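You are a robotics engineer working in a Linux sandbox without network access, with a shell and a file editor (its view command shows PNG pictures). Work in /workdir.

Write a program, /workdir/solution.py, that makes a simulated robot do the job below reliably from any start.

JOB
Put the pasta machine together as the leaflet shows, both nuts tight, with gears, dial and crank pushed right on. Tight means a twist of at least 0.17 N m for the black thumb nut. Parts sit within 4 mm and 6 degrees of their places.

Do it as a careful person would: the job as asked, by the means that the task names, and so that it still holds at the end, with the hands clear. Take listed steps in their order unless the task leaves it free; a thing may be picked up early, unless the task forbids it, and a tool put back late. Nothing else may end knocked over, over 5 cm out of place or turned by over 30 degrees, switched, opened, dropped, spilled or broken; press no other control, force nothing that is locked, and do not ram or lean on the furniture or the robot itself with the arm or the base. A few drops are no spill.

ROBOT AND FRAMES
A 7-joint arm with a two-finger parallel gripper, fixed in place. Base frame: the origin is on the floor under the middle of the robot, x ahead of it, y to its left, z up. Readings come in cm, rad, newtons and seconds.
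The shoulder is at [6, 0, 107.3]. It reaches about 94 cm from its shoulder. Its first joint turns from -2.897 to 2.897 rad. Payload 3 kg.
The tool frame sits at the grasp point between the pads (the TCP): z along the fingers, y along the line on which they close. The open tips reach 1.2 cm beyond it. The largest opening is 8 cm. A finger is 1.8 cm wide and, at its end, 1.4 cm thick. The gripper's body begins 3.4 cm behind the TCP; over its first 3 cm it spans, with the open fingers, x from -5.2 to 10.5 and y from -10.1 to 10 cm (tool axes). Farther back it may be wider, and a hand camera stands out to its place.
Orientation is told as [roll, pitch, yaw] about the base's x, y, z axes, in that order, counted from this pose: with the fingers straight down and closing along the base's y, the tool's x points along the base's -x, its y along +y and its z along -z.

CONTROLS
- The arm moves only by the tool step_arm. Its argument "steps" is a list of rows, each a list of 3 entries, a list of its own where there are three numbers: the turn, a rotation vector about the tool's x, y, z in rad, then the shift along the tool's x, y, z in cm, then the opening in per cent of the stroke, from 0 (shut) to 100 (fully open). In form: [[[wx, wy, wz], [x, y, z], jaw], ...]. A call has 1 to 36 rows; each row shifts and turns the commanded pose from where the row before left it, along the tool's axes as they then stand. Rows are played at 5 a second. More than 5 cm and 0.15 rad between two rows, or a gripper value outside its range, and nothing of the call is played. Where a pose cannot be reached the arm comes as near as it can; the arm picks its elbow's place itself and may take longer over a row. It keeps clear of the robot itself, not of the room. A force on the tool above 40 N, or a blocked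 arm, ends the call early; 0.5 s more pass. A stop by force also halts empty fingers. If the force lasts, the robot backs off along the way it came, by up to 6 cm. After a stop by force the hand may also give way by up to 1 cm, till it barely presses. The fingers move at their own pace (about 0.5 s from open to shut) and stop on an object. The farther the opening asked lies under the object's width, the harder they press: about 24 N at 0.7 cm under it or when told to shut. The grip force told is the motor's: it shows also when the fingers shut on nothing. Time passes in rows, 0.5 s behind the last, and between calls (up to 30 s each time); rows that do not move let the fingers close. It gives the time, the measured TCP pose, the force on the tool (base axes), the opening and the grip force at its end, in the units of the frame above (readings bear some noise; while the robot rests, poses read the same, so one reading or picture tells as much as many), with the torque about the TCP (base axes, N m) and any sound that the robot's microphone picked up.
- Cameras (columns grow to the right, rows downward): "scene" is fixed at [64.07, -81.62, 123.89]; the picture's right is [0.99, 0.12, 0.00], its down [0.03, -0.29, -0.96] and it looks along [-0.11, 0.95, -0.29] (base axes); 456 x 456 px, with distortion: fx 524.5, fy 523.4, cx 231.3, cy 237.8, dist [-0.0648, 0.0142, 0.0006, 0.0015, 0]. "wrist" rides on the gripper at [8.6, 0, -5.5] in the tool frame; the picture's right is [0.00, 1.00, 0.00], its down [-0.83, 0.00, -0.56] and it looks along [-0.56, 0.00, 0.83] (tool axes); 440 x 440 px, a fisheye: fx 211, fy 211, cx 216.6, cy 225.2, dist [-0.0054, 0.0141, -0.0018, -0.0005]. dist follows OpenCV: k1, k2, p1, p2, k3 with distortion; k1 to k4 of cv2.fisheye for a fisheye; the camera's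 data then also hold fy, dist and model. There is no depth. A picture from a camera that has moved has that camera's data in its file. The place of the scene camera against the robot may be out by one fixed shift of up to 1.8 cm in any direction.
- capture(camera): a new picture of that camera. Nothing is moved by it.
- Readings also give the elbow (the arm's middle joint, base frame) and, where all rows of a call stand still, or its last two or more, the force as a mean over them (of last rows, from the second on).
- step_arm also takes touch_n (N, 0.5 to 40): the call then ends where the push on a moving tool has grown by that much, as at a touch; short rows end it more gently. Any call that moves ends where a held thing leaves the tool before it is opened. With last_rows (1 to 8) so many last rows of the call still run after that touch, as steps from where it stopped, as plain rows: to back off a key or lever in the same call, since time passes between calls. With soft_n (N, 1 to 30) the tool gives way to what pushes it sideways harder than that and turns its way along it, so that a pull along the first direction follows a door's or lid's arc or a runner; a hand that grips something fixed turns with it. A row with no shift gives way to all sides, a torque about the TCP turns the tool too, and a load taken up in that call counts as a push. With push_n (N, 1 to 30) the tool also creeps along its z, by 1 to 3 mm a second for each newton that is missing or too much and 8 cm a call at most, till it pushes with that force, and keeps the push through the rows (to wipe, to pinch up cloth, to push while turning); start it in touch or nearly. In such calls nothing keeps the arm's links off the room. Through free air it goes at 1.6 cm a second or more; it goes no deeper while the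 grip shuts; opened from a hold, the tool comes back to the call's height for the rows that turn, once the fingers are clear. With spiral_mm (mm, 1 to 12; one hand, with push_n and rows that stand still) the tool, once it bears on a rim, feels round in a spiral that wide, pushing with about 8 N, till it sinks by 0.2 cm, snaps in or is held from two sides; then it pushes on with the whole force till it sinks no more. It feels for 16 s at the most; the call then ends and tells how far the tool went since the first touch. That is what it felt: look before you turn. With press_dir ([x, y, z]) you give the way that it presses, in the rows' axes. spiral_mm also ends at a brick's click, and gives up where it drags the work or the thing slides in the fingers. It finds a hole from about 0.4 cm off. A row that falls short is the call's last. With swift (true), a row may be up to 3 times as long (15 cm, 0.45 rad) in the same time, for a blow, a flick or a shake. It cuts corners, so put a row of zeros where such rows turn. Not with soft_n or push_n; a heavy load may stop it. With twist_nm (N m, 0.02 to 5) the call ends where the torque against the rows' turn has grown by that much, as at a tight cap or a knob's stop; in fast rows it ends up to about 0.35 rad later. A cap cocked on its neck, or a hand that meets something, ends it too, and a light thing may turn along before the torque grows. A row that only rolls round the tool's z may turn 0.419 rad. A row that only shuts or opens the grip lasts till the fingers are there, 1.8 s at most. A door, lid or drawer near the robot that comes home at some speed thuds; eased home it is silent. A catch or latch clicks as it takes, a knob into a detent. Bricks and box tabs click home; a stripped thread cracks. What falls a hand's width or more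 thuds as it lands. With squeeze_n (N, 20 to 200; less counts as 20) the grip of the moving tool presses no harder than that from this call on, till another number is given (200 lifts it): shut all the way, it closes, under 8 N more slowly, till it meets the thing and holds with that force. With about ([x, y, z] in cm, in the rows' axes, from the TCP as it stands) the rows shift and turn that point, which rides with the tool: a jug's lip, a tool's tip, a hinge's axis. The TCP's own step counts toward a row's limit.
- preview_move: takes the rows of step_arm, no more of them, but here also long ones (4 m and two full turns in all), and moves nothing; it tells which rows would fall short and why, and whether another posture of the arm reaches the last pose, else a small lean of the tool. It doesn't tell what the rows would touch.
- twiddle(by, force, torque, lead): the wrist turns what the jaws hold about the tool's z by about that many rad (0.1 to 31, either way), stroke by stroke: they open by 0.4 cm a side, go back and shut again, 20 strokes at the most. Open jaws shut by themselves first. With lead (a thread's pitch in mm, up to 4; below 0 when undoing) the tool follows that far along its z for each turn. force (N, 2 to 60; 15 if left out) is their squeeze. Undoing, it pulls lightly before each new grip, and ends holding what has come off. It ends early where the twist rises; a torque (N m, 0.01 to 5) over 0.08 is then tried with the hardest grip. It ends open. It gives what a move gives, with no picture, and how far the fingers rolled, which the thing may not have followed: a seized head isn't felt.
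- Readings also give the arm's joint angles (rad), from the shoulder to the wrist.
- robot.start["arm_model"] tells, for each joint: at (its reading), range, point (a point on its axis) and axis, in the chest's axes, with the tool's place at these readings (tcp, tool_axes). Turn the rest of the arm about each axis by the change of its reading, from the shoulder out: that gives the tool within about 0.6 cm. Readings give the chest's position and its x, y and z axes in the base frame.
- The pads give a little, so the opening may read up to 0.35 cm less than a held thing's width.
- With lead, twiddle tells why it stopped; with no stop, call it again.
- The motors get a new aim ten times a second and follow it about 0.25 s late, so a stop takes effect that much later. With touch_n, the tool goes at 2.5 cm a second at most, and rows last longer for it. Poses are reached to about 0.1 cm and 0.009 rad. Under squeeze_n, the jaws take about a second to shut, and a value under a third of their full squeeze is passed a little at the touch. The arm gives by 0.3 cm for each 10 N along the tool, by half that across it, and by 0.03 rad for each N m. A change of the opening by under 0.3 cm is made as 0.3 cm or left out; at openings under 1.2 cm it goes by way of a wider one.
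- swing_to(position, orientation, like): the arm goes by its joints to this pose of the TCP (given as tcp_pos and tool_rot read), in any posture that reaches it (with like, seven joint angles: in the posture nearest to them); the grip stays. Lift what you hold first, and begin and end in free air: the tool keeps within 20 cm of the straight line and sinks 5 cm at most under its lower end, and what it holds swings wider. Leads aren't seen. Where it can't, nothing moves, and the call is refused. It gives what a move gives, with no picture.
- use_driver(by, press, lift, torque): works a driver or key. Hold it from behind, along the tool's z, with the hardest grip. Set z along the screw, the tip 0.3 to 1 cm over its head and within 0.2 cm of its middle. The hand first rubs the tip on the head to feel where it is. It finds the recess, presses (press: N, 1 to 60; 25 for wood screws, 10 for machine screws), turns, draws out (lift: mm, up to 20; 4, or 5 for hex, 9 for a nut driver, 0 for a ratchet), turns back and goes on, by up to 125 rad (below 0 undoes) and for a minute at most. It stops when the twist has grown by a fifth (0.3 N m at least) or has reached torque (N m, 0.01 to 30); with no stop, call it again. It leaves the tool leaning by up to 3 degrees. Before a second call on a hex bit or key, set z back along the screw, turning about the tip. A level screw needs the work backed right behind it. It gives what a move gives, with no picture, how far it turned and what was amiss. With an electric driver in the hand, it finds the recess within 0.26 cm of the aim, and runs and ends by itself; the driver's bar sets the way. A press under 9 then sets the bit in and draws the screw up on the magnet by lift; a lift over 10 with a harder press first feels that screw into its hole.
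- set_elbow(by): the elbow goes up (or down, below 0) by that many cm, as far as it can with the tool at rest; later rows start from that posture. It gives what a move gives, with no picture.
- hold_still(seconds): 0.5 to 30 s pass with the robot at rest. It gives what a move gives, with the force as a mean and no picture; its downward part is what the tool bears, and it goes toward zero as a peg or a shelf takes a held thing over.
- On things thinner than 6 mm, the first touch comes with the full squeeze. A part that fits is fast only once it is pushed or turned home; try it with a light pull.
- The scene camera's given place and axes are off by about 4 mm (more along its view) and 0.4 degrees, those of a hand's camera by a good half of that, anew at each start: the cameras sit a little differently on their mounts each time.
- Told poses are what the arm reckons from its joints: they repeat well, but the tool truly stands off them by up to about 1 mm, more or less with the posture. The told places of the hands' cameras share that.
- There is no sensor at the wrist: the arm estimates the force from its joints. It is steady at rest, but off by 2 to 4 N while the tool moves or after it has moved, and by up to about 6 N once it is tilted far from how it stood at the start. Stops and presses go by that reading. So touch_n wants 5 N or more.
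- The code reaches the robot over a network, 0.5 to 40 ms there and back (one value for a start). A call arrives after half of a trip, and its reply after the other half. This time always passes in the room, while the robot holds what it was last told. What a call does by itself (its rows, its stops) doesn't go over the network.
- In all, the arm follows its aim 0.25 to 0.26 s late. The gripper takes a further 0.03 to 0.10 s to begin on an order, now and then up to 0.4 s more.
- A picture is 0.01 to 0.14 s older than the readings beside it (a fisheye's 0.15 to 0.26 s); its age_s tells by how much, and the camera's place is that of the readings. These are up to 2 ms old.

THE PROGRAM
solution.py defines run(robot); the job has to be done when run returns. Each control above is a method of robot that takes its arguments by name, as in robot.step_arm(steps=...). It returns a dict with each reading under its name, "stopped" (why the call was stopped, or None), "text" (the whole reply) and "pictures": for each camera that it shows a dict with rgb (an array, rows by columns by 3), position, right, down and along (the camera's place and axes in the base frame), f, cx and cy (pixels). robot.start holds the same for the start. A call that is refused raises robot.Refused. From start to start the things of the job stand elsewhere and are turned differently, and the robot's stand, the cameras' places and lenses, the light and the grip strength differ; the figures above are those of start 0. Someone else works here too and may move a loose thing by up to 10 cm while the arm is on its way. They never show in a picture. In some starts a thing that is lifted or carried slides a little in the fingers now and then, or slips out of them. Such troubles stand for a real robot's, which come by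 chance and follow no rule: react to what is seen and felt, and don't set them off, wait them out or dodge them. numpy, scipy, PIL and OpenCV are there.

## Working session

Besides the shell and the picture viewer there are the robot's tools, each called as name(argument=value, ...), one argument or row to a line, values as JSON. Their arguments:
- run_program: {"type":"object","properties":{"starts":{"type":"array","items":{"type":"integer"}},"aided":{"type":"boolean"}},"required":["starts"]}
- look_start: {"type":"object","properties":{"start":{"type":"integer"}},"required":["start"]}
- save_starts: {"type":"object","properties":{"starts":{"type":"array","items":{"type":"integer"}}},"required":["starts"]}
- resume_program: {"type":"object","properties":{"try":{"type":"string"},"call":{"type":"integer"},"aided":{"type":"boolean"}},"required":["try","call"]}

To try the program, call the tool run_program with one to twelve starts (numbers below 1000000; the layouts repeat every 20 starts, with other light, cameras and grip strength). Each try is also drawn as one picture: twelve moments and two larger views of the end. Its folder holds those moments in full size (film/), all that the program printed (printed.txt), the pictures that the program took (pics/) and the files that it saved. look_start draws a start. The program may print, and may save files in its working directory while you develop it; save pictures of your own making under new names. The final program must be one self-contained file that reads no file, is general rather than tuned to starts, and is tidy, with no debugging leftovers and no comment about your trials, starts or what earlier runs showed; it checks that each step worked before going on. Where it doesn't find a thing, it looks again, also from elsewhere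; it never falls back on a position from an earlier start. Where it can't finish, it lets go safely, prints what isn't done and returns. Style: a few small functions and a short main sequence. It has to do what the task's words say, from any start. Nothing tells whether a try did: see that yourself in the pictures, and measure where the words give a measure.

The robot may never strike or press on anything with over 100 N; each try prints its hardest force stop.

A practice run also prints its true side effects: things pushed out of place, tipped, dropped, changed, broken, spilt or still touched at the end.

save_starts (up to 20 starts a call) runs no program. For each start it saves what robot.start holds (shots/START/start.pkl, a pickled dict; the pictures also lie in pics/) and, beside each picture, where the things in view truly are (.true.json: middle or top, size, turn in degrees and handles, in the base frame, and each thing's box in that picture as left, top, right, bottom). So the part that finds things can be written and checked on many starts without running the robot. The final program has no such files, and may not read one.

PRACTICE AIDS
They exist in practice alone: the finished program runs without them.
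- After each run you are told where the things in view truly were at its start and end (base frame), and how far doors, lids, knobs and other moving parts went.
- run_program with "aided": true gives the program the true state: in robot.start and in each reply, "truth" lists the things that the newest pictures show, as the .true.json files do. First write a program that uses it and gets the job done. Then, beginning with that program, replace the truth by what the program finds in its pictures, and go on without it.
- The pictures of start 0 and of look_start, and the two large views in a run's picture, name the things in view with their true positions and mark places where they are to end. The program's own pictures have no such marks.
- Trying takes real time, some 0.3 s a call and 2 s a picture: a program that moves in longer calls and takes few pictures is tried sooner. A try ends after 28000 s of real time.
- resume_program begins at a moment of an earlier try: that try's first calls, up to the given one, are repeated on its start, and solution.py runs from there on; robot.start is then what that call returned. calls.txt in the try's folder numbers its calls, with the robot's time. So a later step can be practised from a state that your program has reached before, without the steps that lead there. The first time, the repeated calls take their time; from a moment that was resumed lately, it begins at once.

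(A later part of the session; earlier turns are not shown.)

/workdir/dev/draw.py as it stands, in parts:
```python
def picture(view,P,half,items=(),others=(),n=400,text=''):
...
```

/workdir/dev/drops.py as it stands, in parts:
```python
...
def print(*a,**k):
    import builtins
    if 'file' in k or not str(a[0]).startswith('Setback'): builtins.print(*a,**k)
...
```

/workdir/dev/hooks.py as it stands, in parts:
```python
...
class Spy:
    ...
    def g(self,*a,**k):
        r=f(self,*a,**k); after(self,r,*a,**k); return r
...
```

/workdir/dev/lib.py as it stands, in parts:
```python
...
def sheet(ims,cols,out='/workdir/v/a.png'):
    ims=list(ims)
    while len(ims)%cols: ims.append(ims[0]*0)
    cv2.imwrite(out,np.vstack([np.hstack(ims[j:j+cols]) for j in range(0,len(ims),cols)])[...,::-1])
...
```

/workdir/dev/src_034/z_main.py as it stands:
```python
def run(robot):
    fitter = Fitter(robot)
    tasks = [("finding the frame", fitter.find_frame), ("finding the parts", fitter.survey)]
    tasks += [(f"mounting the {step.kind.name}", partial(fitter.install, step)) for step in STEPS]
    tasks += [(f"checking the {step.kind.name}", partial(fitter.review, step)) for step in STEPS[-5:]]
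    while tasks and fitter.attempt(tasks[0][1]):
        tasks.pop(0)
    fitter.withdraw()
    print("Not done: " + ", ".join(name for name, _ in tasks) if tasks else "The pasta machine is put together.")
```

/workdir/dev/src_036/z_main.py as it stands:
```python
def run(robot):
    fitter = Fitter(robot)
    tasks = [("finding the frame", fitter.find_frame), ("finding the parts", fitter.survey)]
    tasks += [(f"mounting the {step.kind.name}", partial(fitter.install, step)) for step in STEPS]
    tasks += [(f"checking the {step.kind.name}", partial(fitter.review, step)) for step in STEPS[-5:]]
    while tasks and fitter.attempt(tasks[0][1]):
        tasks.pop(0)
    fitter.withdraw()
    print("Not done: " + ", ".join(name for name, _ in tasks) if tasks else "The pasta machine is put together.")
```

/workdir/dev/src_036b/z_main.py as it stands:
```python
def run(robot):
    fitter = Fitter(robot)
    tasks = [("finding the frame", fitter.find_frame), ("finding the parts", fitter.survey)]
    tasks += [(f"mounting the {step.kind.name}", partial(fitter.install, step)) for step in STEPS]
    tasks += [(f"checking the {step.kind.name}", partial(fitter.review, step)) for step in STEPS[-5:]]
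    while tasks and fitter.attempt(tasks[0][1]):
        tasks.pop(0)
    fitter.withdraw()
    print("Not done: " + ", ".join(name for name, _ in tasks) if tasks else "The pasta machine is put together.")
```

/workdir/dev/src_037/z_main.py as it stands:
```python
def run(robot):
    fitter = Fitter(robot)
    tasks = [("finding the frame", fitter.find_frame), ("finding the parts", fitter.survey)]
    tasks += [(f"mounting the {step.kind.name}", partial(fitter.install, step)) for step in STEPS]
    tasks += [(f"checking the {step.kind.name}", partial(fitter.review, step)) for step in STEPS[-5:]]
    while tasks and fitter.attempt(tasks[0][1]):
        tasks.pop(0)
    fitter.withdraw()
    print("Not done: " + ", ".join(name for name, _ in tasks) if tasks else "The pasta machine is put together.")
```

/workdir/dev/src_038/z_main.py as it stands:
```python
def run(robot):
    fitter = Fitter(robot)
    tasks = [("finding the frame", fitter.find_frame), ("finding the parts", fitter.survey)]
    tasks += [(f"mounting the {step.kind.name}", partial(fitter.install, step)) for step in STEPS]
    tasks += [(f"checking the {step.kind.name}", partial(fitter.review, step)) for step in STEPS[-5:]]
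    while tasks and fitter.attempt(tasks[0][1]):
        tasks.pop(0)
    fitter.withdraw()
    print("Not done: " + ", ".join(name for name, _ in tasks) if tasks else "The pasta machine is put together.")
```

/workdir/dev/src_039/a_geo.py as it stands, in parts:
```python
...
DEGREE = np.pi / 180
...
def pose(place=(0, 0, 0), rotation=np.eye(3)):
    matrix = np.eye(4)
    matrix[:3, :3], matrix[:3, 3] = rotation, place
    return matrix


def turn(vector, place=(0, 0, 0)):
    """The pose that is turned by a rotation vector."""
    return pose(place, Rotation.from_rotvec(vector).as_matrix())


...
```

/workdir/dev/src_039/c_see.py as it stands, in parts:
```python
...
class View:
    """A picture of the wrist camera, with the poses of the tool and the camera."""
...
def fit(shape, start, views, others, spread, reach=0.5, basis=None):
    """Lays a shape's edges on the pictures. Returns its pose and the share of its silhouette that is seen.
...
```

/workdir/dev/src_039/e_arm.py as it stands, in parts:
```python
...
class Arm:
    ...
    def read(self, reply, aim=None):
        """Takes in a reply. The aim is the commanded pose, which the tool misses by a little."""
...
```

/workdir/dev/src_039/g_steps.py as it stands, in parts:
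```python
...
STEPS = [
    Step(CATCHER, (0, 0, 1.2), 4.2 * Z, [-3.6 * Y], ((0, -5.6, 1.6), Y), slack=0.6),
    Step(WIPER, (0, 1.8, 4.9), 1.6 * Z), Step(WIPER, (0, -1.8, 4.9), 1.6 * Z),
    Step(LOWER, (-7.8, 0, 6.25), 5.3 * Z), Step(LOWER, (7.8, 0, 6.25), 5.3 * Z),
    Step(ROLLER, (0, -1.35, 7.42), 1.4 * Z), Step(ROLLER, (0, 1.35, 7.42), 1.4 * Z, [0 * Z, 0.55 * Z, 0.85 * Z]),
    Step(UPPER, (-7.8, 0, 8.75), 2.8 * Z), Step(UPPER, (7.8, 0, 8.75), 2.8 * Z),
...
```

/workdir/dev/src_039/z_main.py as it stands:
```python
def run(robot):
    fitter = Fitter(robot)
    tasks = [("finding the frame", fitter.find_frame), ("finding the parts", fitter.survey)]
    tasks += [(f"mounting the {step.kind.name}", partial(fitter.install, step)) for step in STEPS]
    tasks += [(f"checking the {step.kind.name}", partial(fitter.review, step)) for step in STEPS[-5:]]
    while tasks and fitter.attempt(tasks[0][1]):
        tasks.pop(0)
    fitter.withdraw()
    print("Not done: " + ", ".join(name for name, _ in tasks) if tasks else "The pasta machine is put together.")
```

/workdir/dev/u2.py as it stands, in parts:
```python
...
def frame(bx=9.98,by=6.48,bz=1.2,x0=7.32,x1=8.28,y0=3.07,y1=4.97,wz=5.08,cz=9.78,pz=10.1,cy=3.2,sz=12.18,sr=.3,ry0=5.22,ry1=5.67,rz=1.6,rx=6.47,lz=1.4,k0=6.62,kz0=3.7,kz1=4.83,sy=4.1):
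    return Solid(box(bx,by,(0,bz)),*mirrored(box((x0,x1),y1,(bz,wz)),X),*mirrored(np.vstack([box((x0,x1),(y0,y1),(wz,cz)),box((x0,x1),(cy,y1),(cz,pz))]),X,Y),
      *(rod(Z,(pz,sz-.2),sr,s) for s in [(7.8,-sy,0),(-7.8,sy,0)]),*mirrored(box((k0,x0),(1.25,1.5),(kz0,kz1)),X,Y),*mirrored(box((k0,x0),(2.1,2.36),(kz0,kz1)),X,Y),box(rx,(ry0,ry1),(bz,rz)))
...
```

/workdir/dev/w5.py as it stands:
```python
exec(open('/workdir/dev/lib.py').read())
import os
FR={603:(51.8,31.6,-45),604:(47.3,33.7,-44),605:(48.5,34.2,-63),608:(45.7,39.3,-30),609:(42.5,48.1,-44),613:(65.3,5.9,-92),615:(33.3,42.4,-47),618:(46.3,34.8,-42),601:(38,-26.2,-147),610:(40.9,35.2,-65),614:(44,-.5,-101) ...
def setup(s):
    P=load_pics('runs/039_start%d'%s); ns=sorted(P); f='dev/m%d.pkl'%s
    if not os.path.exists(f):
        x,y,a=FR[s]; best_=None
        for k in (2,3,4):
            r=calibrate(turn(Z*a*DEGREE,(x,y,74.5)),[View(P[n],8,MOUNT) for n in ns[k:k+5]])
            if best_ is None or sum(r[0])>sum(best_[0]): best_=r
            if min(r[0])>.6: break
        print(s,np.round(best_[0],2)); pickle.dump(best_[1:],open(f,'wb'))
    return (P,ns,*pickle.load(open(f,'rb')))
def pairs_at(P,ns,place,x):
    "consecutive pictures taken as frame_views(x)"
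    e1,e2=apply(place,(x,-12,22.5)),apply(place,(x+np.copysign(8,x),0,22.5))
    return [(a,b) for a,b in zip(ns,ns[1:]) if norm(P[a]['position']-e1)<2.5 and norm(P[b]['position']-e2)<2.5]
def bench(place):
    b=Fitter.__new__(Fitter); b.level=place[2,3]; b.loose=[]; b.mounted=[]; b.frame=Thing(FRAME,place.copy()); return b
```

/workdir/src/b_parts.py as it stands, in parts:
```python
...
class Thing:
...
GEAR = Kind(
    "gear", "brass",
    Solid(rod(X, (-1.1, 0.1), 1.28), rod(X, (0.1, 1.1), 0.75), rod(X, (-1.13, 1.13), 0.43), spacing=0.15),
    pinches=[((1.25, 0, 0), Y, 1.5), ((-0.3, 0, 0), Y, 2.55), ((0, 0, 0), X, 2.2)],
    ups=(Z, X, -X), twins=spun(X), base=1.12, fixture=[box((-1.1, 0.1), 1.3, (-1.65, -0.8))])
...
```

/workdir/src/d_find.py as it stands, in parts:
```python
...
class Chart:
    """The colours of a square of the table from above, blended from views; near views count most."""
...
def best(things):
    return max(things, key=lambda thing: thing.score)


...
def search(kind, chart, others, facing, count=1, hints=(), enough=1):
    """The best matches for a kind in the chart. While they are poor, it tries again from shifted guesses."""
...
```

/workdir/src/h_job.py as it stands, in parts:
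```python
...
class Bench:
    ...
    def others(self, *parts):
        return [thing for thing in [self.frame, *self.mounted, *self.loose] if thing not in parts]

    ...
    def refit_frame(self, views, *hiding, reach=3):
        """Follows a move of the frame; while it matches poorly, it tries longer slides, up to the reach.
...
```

```bash
cd /workdir; cat > dev/w10.py <<'E'
exec(open('/workdir/dev/w5.py').read())
P,ns,place,mount=setup(603); b=bench(place)
b.frame.pose=turn(Z*-45.7*DEGREE,(51.7,31.6,b.level)); b.refit_frame([View(P[n],8,mount) for n in (551,553)]) if 0 else None
b.mounted=[Thing(s.kind,b.frame.pose@pose(s.seat)) for s in STEPS[:13]]
print([n for n in ns if 500<n<720]); ims=[]
for pair,close,guess in (((512,514),517,(62.3,11.3,76.9)),((534,536),539,(62.3,11.3,76.9)),((559,561),564,None),((602,604),607,None),((619,621),625,None)):
    vs=[View(P[n],8,mount) for n in pair]; c=np.array(guess or (56,14,76.))
    f=search(GEAR,Chart(vs,c,7),b.others(),b.facing); g=best(f)
    v=View(P[close],4,mount); loc=inv(g.pose)@v.tool@pose(4*Z)
    T,sc=fit(GEAR.shape,g.pose,vs+[v],b.others(),[.15]*3+[.02]*3,.3)
    print(pair,g.place,'axis',g.pose[:3,0],'sc %.2f %.2f'%(g.score,sc),'tcp in gear',loc[:3,3],'close dir',loc[:3,1],'tool z',v.tool[:3,2],'floor',g.bottom)
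    ims+=[picture(w,g.place,3,[(GEAR.shape,T)],[],300,str(n)) for w,n in zip(vs+[v],(*pair,close))]
sheet(ims,6)
E
python3 dev/w10.py; cat src/f_plan.py | sed -n 1,75p
```

```text
[501, 508, 510, 512, 514, 517, 526, 528, 530, 532, 534, 536, 539, 545, 551, 553, 555, 557, 559, 561, 564, 573, 575, 577, 579, 582, 588, 590, 597, 599, 602, 604, 607, 615, 617, 619, 621, 625, 633, 635, 637, 639, 641, 645, 647, 649, 651, 653, 655, 657, 659, 662, 665, 673, 675, 677, 679, 682, 689, 691, 699, 701, 703, 705, 708, 715, 717]
(512, 514) [62.223 11.266 76.91 ] axis [ 0.625 -0.781  0.   ] sc 0.76 0.63 tcp in gear [1.276 0.022 0.701] close dir [0.009 0.996 0.088] tool z [-0.077  0.237 -0.968] floor 75.63017537326684
(534, 536) [62.253 11.362 76.911] axis [ 0.684 -0.729 -0.   ] sc 0.74 0.57 tcp in gear [1.423 0.056 0.586] close dir [-0.006  1.    -0.002] tool z [-0.179  0.185 -0.966] floor 75.63050833820611
(559, 561) [56.358 14.151 75.905] axis [ 0.994 -0.104  0.025] sc 0.66 0.55 tcp in gear [ 1.448 -0.181  0.749] close dir [0.006 0.972 0.233] tool z [-0.233  0.273 -0.933] floor 74.59841755354795
(602, 604) [55.443 13.889 76.891] axis [ 0.431 -0.902  0.   ] sc 0.55 0.38 tcp in gear [-0.844 -0.182 -0.733] close dir [-0.484 -0.863 -0.142] tool z [ 0.14  -0.039 -0.989] floor 75.61102131365564
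(619, 621) [55.806 14.405 75.595] axis [ 0.998 -0.069  0.01 ] sc 0.66 0.63 tcp in gear [-0.482 -0.352  0.851] close dir [-0.726  0.678  0.113] tool z [ 0.267  0.379 -0.886] floor 74.30375756044774
# ---------------------------------------------------------------- choosing grips

TIGHT = 0.07    # the least free space that the hand may have
LEAD = 2.3      # how far short of sliding in a part is first held for a look


@dataclass(eq=False)
class Grip:
    tool: np.ndarray    # the tool's pose in the part's frame
    width: float
    cost: float


@dataclass
class Plan:
    grip: Grip
    start: np.ndarray   # the part's pose now, or a twin of it
    end: np.ndarray     # the part's pose when let go
    room: float         # the free space round the fingers at the start


def gripper(tool, width):
    return Thing(Kind("hand", "", hand(round(width, 1))), tool)


@lru_cache(None)
def grips(kind):
    """All ways to pinch a part without touching the rest of it."""
    found, part = [], Thing(kind, pose())
    for (point, across, width), spin, flip, bite in product(kind.pinches, spun(Y), HALF_TURN, (0.9, 0.6, 0.4)):
        tool = turn(tipping(Y, across), point) @ spin @ flip @ pose(Z * (bite - 1.2))
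        unusual = 0.05 * norm(np.subtract(point, kind.pinches[0][0])) + 0.3 * (width != kind.pinches[0][2])
        if overlap(gripper(tool, width + 0.3), part) < -TIGHT:
            found.append(Grip(tool, width, unusual + 1.2 * (0.9 - bite) ** 2))
    return found


def effort(tools):
    """How awkward tool poses are for the arm; endless where it can't take them or the camera would hang too low."""
    place, x, z = tools[..., :3, 3] - SHOULDER, tools[..., :3, 0], tools[..., :3, 2]
    outward = unit(place * (1, 1, 0))
    ahead = unit(outward - z * dot(outward, z)[..., None])
    wrist = place - 20.7 * z - 8.8 * ahead
    stretch, span = norm(wrist, axis=-1), norm(wrist[..., :2], axis=-1)
    dip = np.arctan2(-wrist[..., 2], span) + np.arccos(np.clip((stretch + 478 / stretch) / 78.6, -1, 1)) - 0.21
    bend = -np.sin(dip) * dot(z, outward) - np.cos(dip) * z[..., 2]
    roll = (np.arctan2(dot(np.cross(ahead, x), z), -dot(ahead, x)) + 0.75 * np.pi) % (2 * np.pi) - np.pi
    sideways, lean = abs(dot(z, np.cross(Z, outward))), np.arccos(np.clip(-z[..., 2], -1, 1))
    margin = np.min([(71.5 - stretch) / 6, (span - 18) / 10, (bend + 0.05 + 0.4 * sideways) / 0.3,
                     (2.8 - abs(roll) - 0.5 * sideways) / 0.6], 0)
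    sighted = tools[..., 2, :3] @ MOUNT[:3, 3] > -2.6
    return np.where((margin > 0) & (lean < 1.15) & sighted, lean ** 2 + 0.6 * np.maximum(0, 1 - margin) ** 2, np.inf)


def headroom(tools, width, floor):
    """How far the opened hand stays over the floor with its fingers, and over the boards with the rest."""
    corners = hand(round(width + 0.6, 1)).corners
    heights = tools[..., 2, :3] @ corners.T + tools[..., 2, 3:]
    return (heights - np.where(corners[:, 2] > -1, floor - 0.1, BOARD)).min(-1)


def room(tool, width, way, obstacles, floor):
    """The least free space round the opened hand at a pose, as it draws back, and along a way."""
    least = min(1, headroom(tool, width, floor))
    near = [other for other in obstacles if norm(other.place - tool[:3, 3]) < other.shape.radius + 18]
    for shift, other in product((0 * Z, -1.5 * tool[:3, 2], way / 2, way, -4 * tool[:3, 2]), near):
        if least > TIGHT:
            least = min(least, -overlap(gripper(pose(shift) @ tool, width + 0.6), other))
    return least


def cheapest(estimates, actual):
    """The lowest actual cost with its details, trying only options whose low estimate could win."""
    lowest = (np.inf,)
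    for number in np.argsort(estimates):
```

View /workdir/v/a.png

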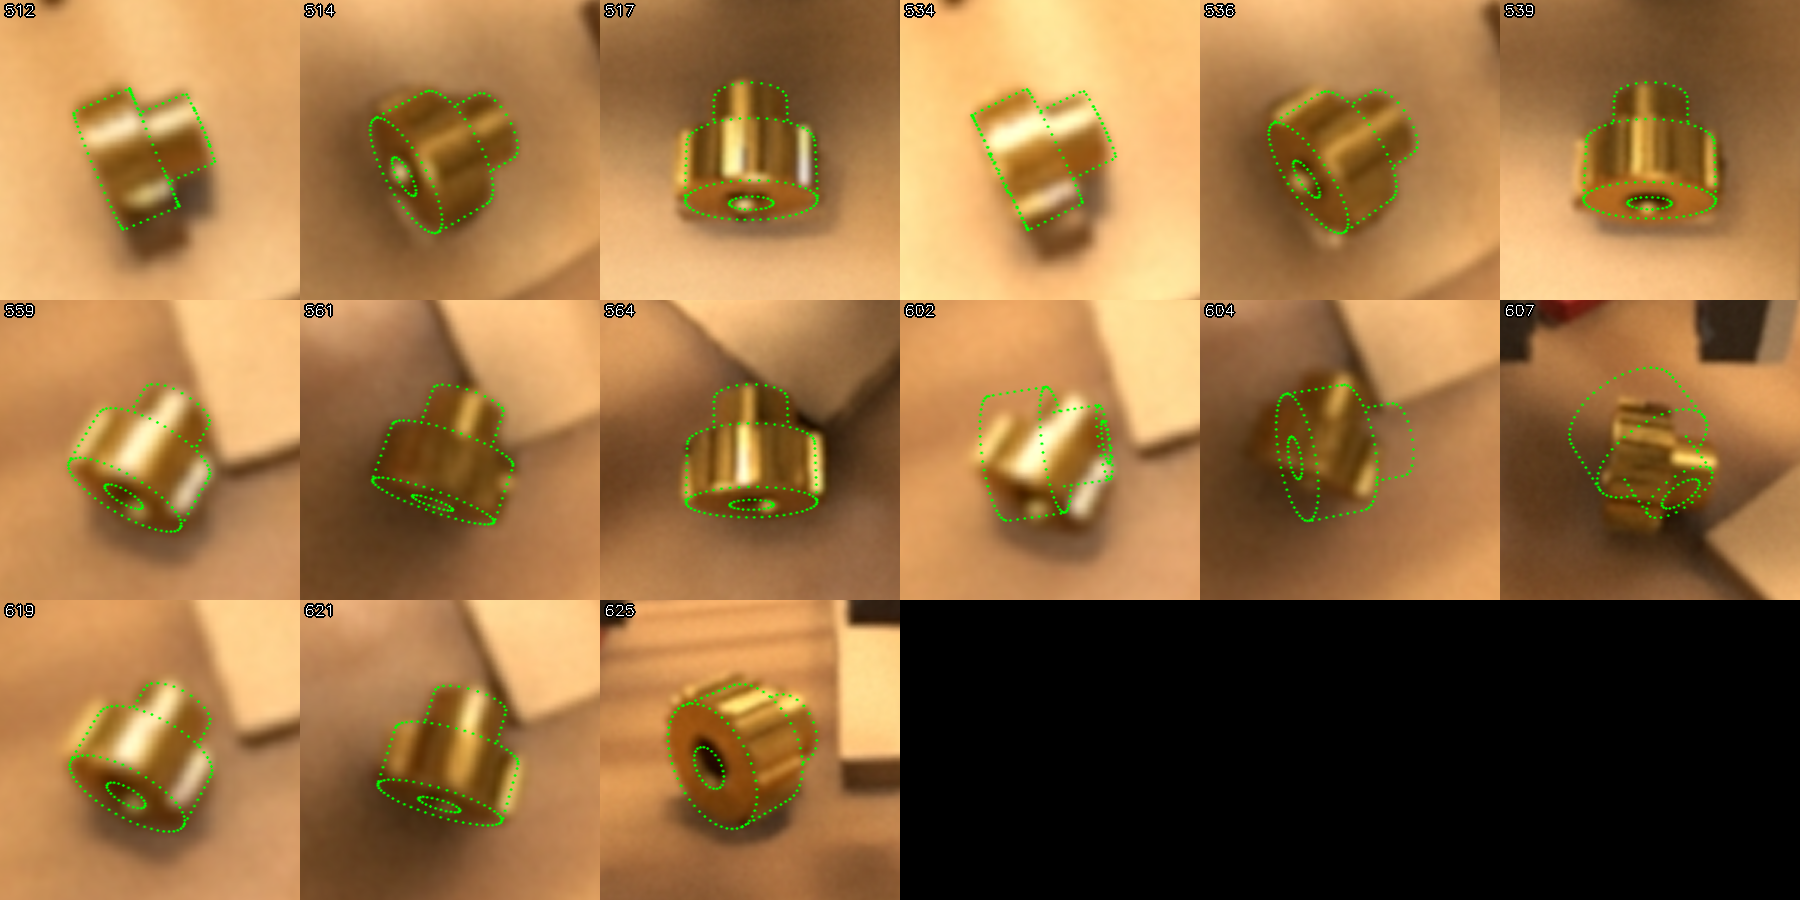

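```bash
cd /workdir; dev/build.sh src/z_main.py; awk 'length>120' solution.py; python3 dev/undef.py 2>&1 | tail -3; python3 -c "import solution"; diff dev/final_039.py solution.py; cp solution.py dev/final_043.py; cp -r src dev/src_043
```

```text
232a233
> COVERED = Kind("covered frame", "red", Solid(*FRAME.shape.pieces, *(piece + 10.31 * Z for piece in COVER.shape.pieces)))
584a586,589
> def best_fit(kind, starts, views, others, spread):
>     return best(Thing(kind, *fit(kind.shape, start, views, others, spread)) for start in starts).pose
> 
> 
1069,1072c1074,1083
<     def refit_frame(self, views, *hiding):
<         """Follows small moves of the frame, and larger ones if two views show them."""
<         frame = Thing(FRAME, turn(Z * rotvec(self.frame.pose)[2], np.r_[self.frame.place[:2], self.level]))
<         for slide in (0.4, 0.9)[:len(views)]:
---
>     def refit_frame(self, views, *hiding, reach=3):
>         """Follows a move of the frame; while it matches poorly, it tries longer slides, up to the reach.
> 
>         Its cover, which hides much of it, counts as part of it, but not for the finer work on its studs and shafts.
>         """
>         covers = [part for part in self.mounted if part.kind is COVER and all(one.kind is HOPPER for one in hiding)]
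>         others = [part for part in [*self.mounted, *hiding] if part not in covers]
>         start = turn(Z * rotvec(self.frame.pose)[2], np.r_[self.frame.place[:2], self.level])
>         frame = Thing(COVERED if covers else FRAME, start)
>         for slide in np.arange(0.4, reach, 0.5):
1074,1075c1085
<                 refit(frame, views, self.mounted + list(hiding), [0.1, 0.1, 0.01, 1e-4, 1e-4, 0.01],
<                       [slide, slide, 0, 0, 0, slide / 10])
---
>                 refit(frame, views, others, [0.1, 0.1, 0.01, 1e-4, 1e-4, 0.01], [slide, slide, 0, 0, 0, slide / 10])
1167,1168c1177,1180
<             part.pose = best(Thing(CRANK, *fit(part.shape, start, views, others, [0.2, 0.1, 0.1, 0.2, 0.02, 0.02]))
<                              for start in starts).pose
---
>             part.pose = best_fit(CRANK, starts, views, others, [0.2, 0.1, 0.1, 0.2, 0.02, 0.02])
>         if part.kind is CATCHER:
>             starts = [part.pose, *(self.frame.pose @ pose(step.seat - back * Y) for back in np.arange(0, 4.5, 0.4))]
>             part.pose = best_fit(CATCHER, starts, views, others, [0.1, 0.2, 0.05, 0.005, 0.005, 0.01])
1180c1192
< ATTEMPTS = 8
---
> ATTEMPTS = 12
1277c1289
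<             self.refit_frame(views[-2:], self.held)
---
>             self.refit_frame(views[-2:], self.held, reach=0.5)
1287c1299,1302
<         """Carries the held part to the frame and slides it in. The cover hides the frame, so it is first held aside."""
---
>         """Carries the held part to the frame and slides it in; where it snags, it feels round for the way.
> 
>         The cover hides the frame, so it is first held aside. The catcher may snag on a low rail, so little counts.
>         """
1302c1317
<             if self.lacking(end, out) > step.slack:
---
>             if self.lacking(end, out) > (0.15 if step.kind is CATCHER else step.slack):
```

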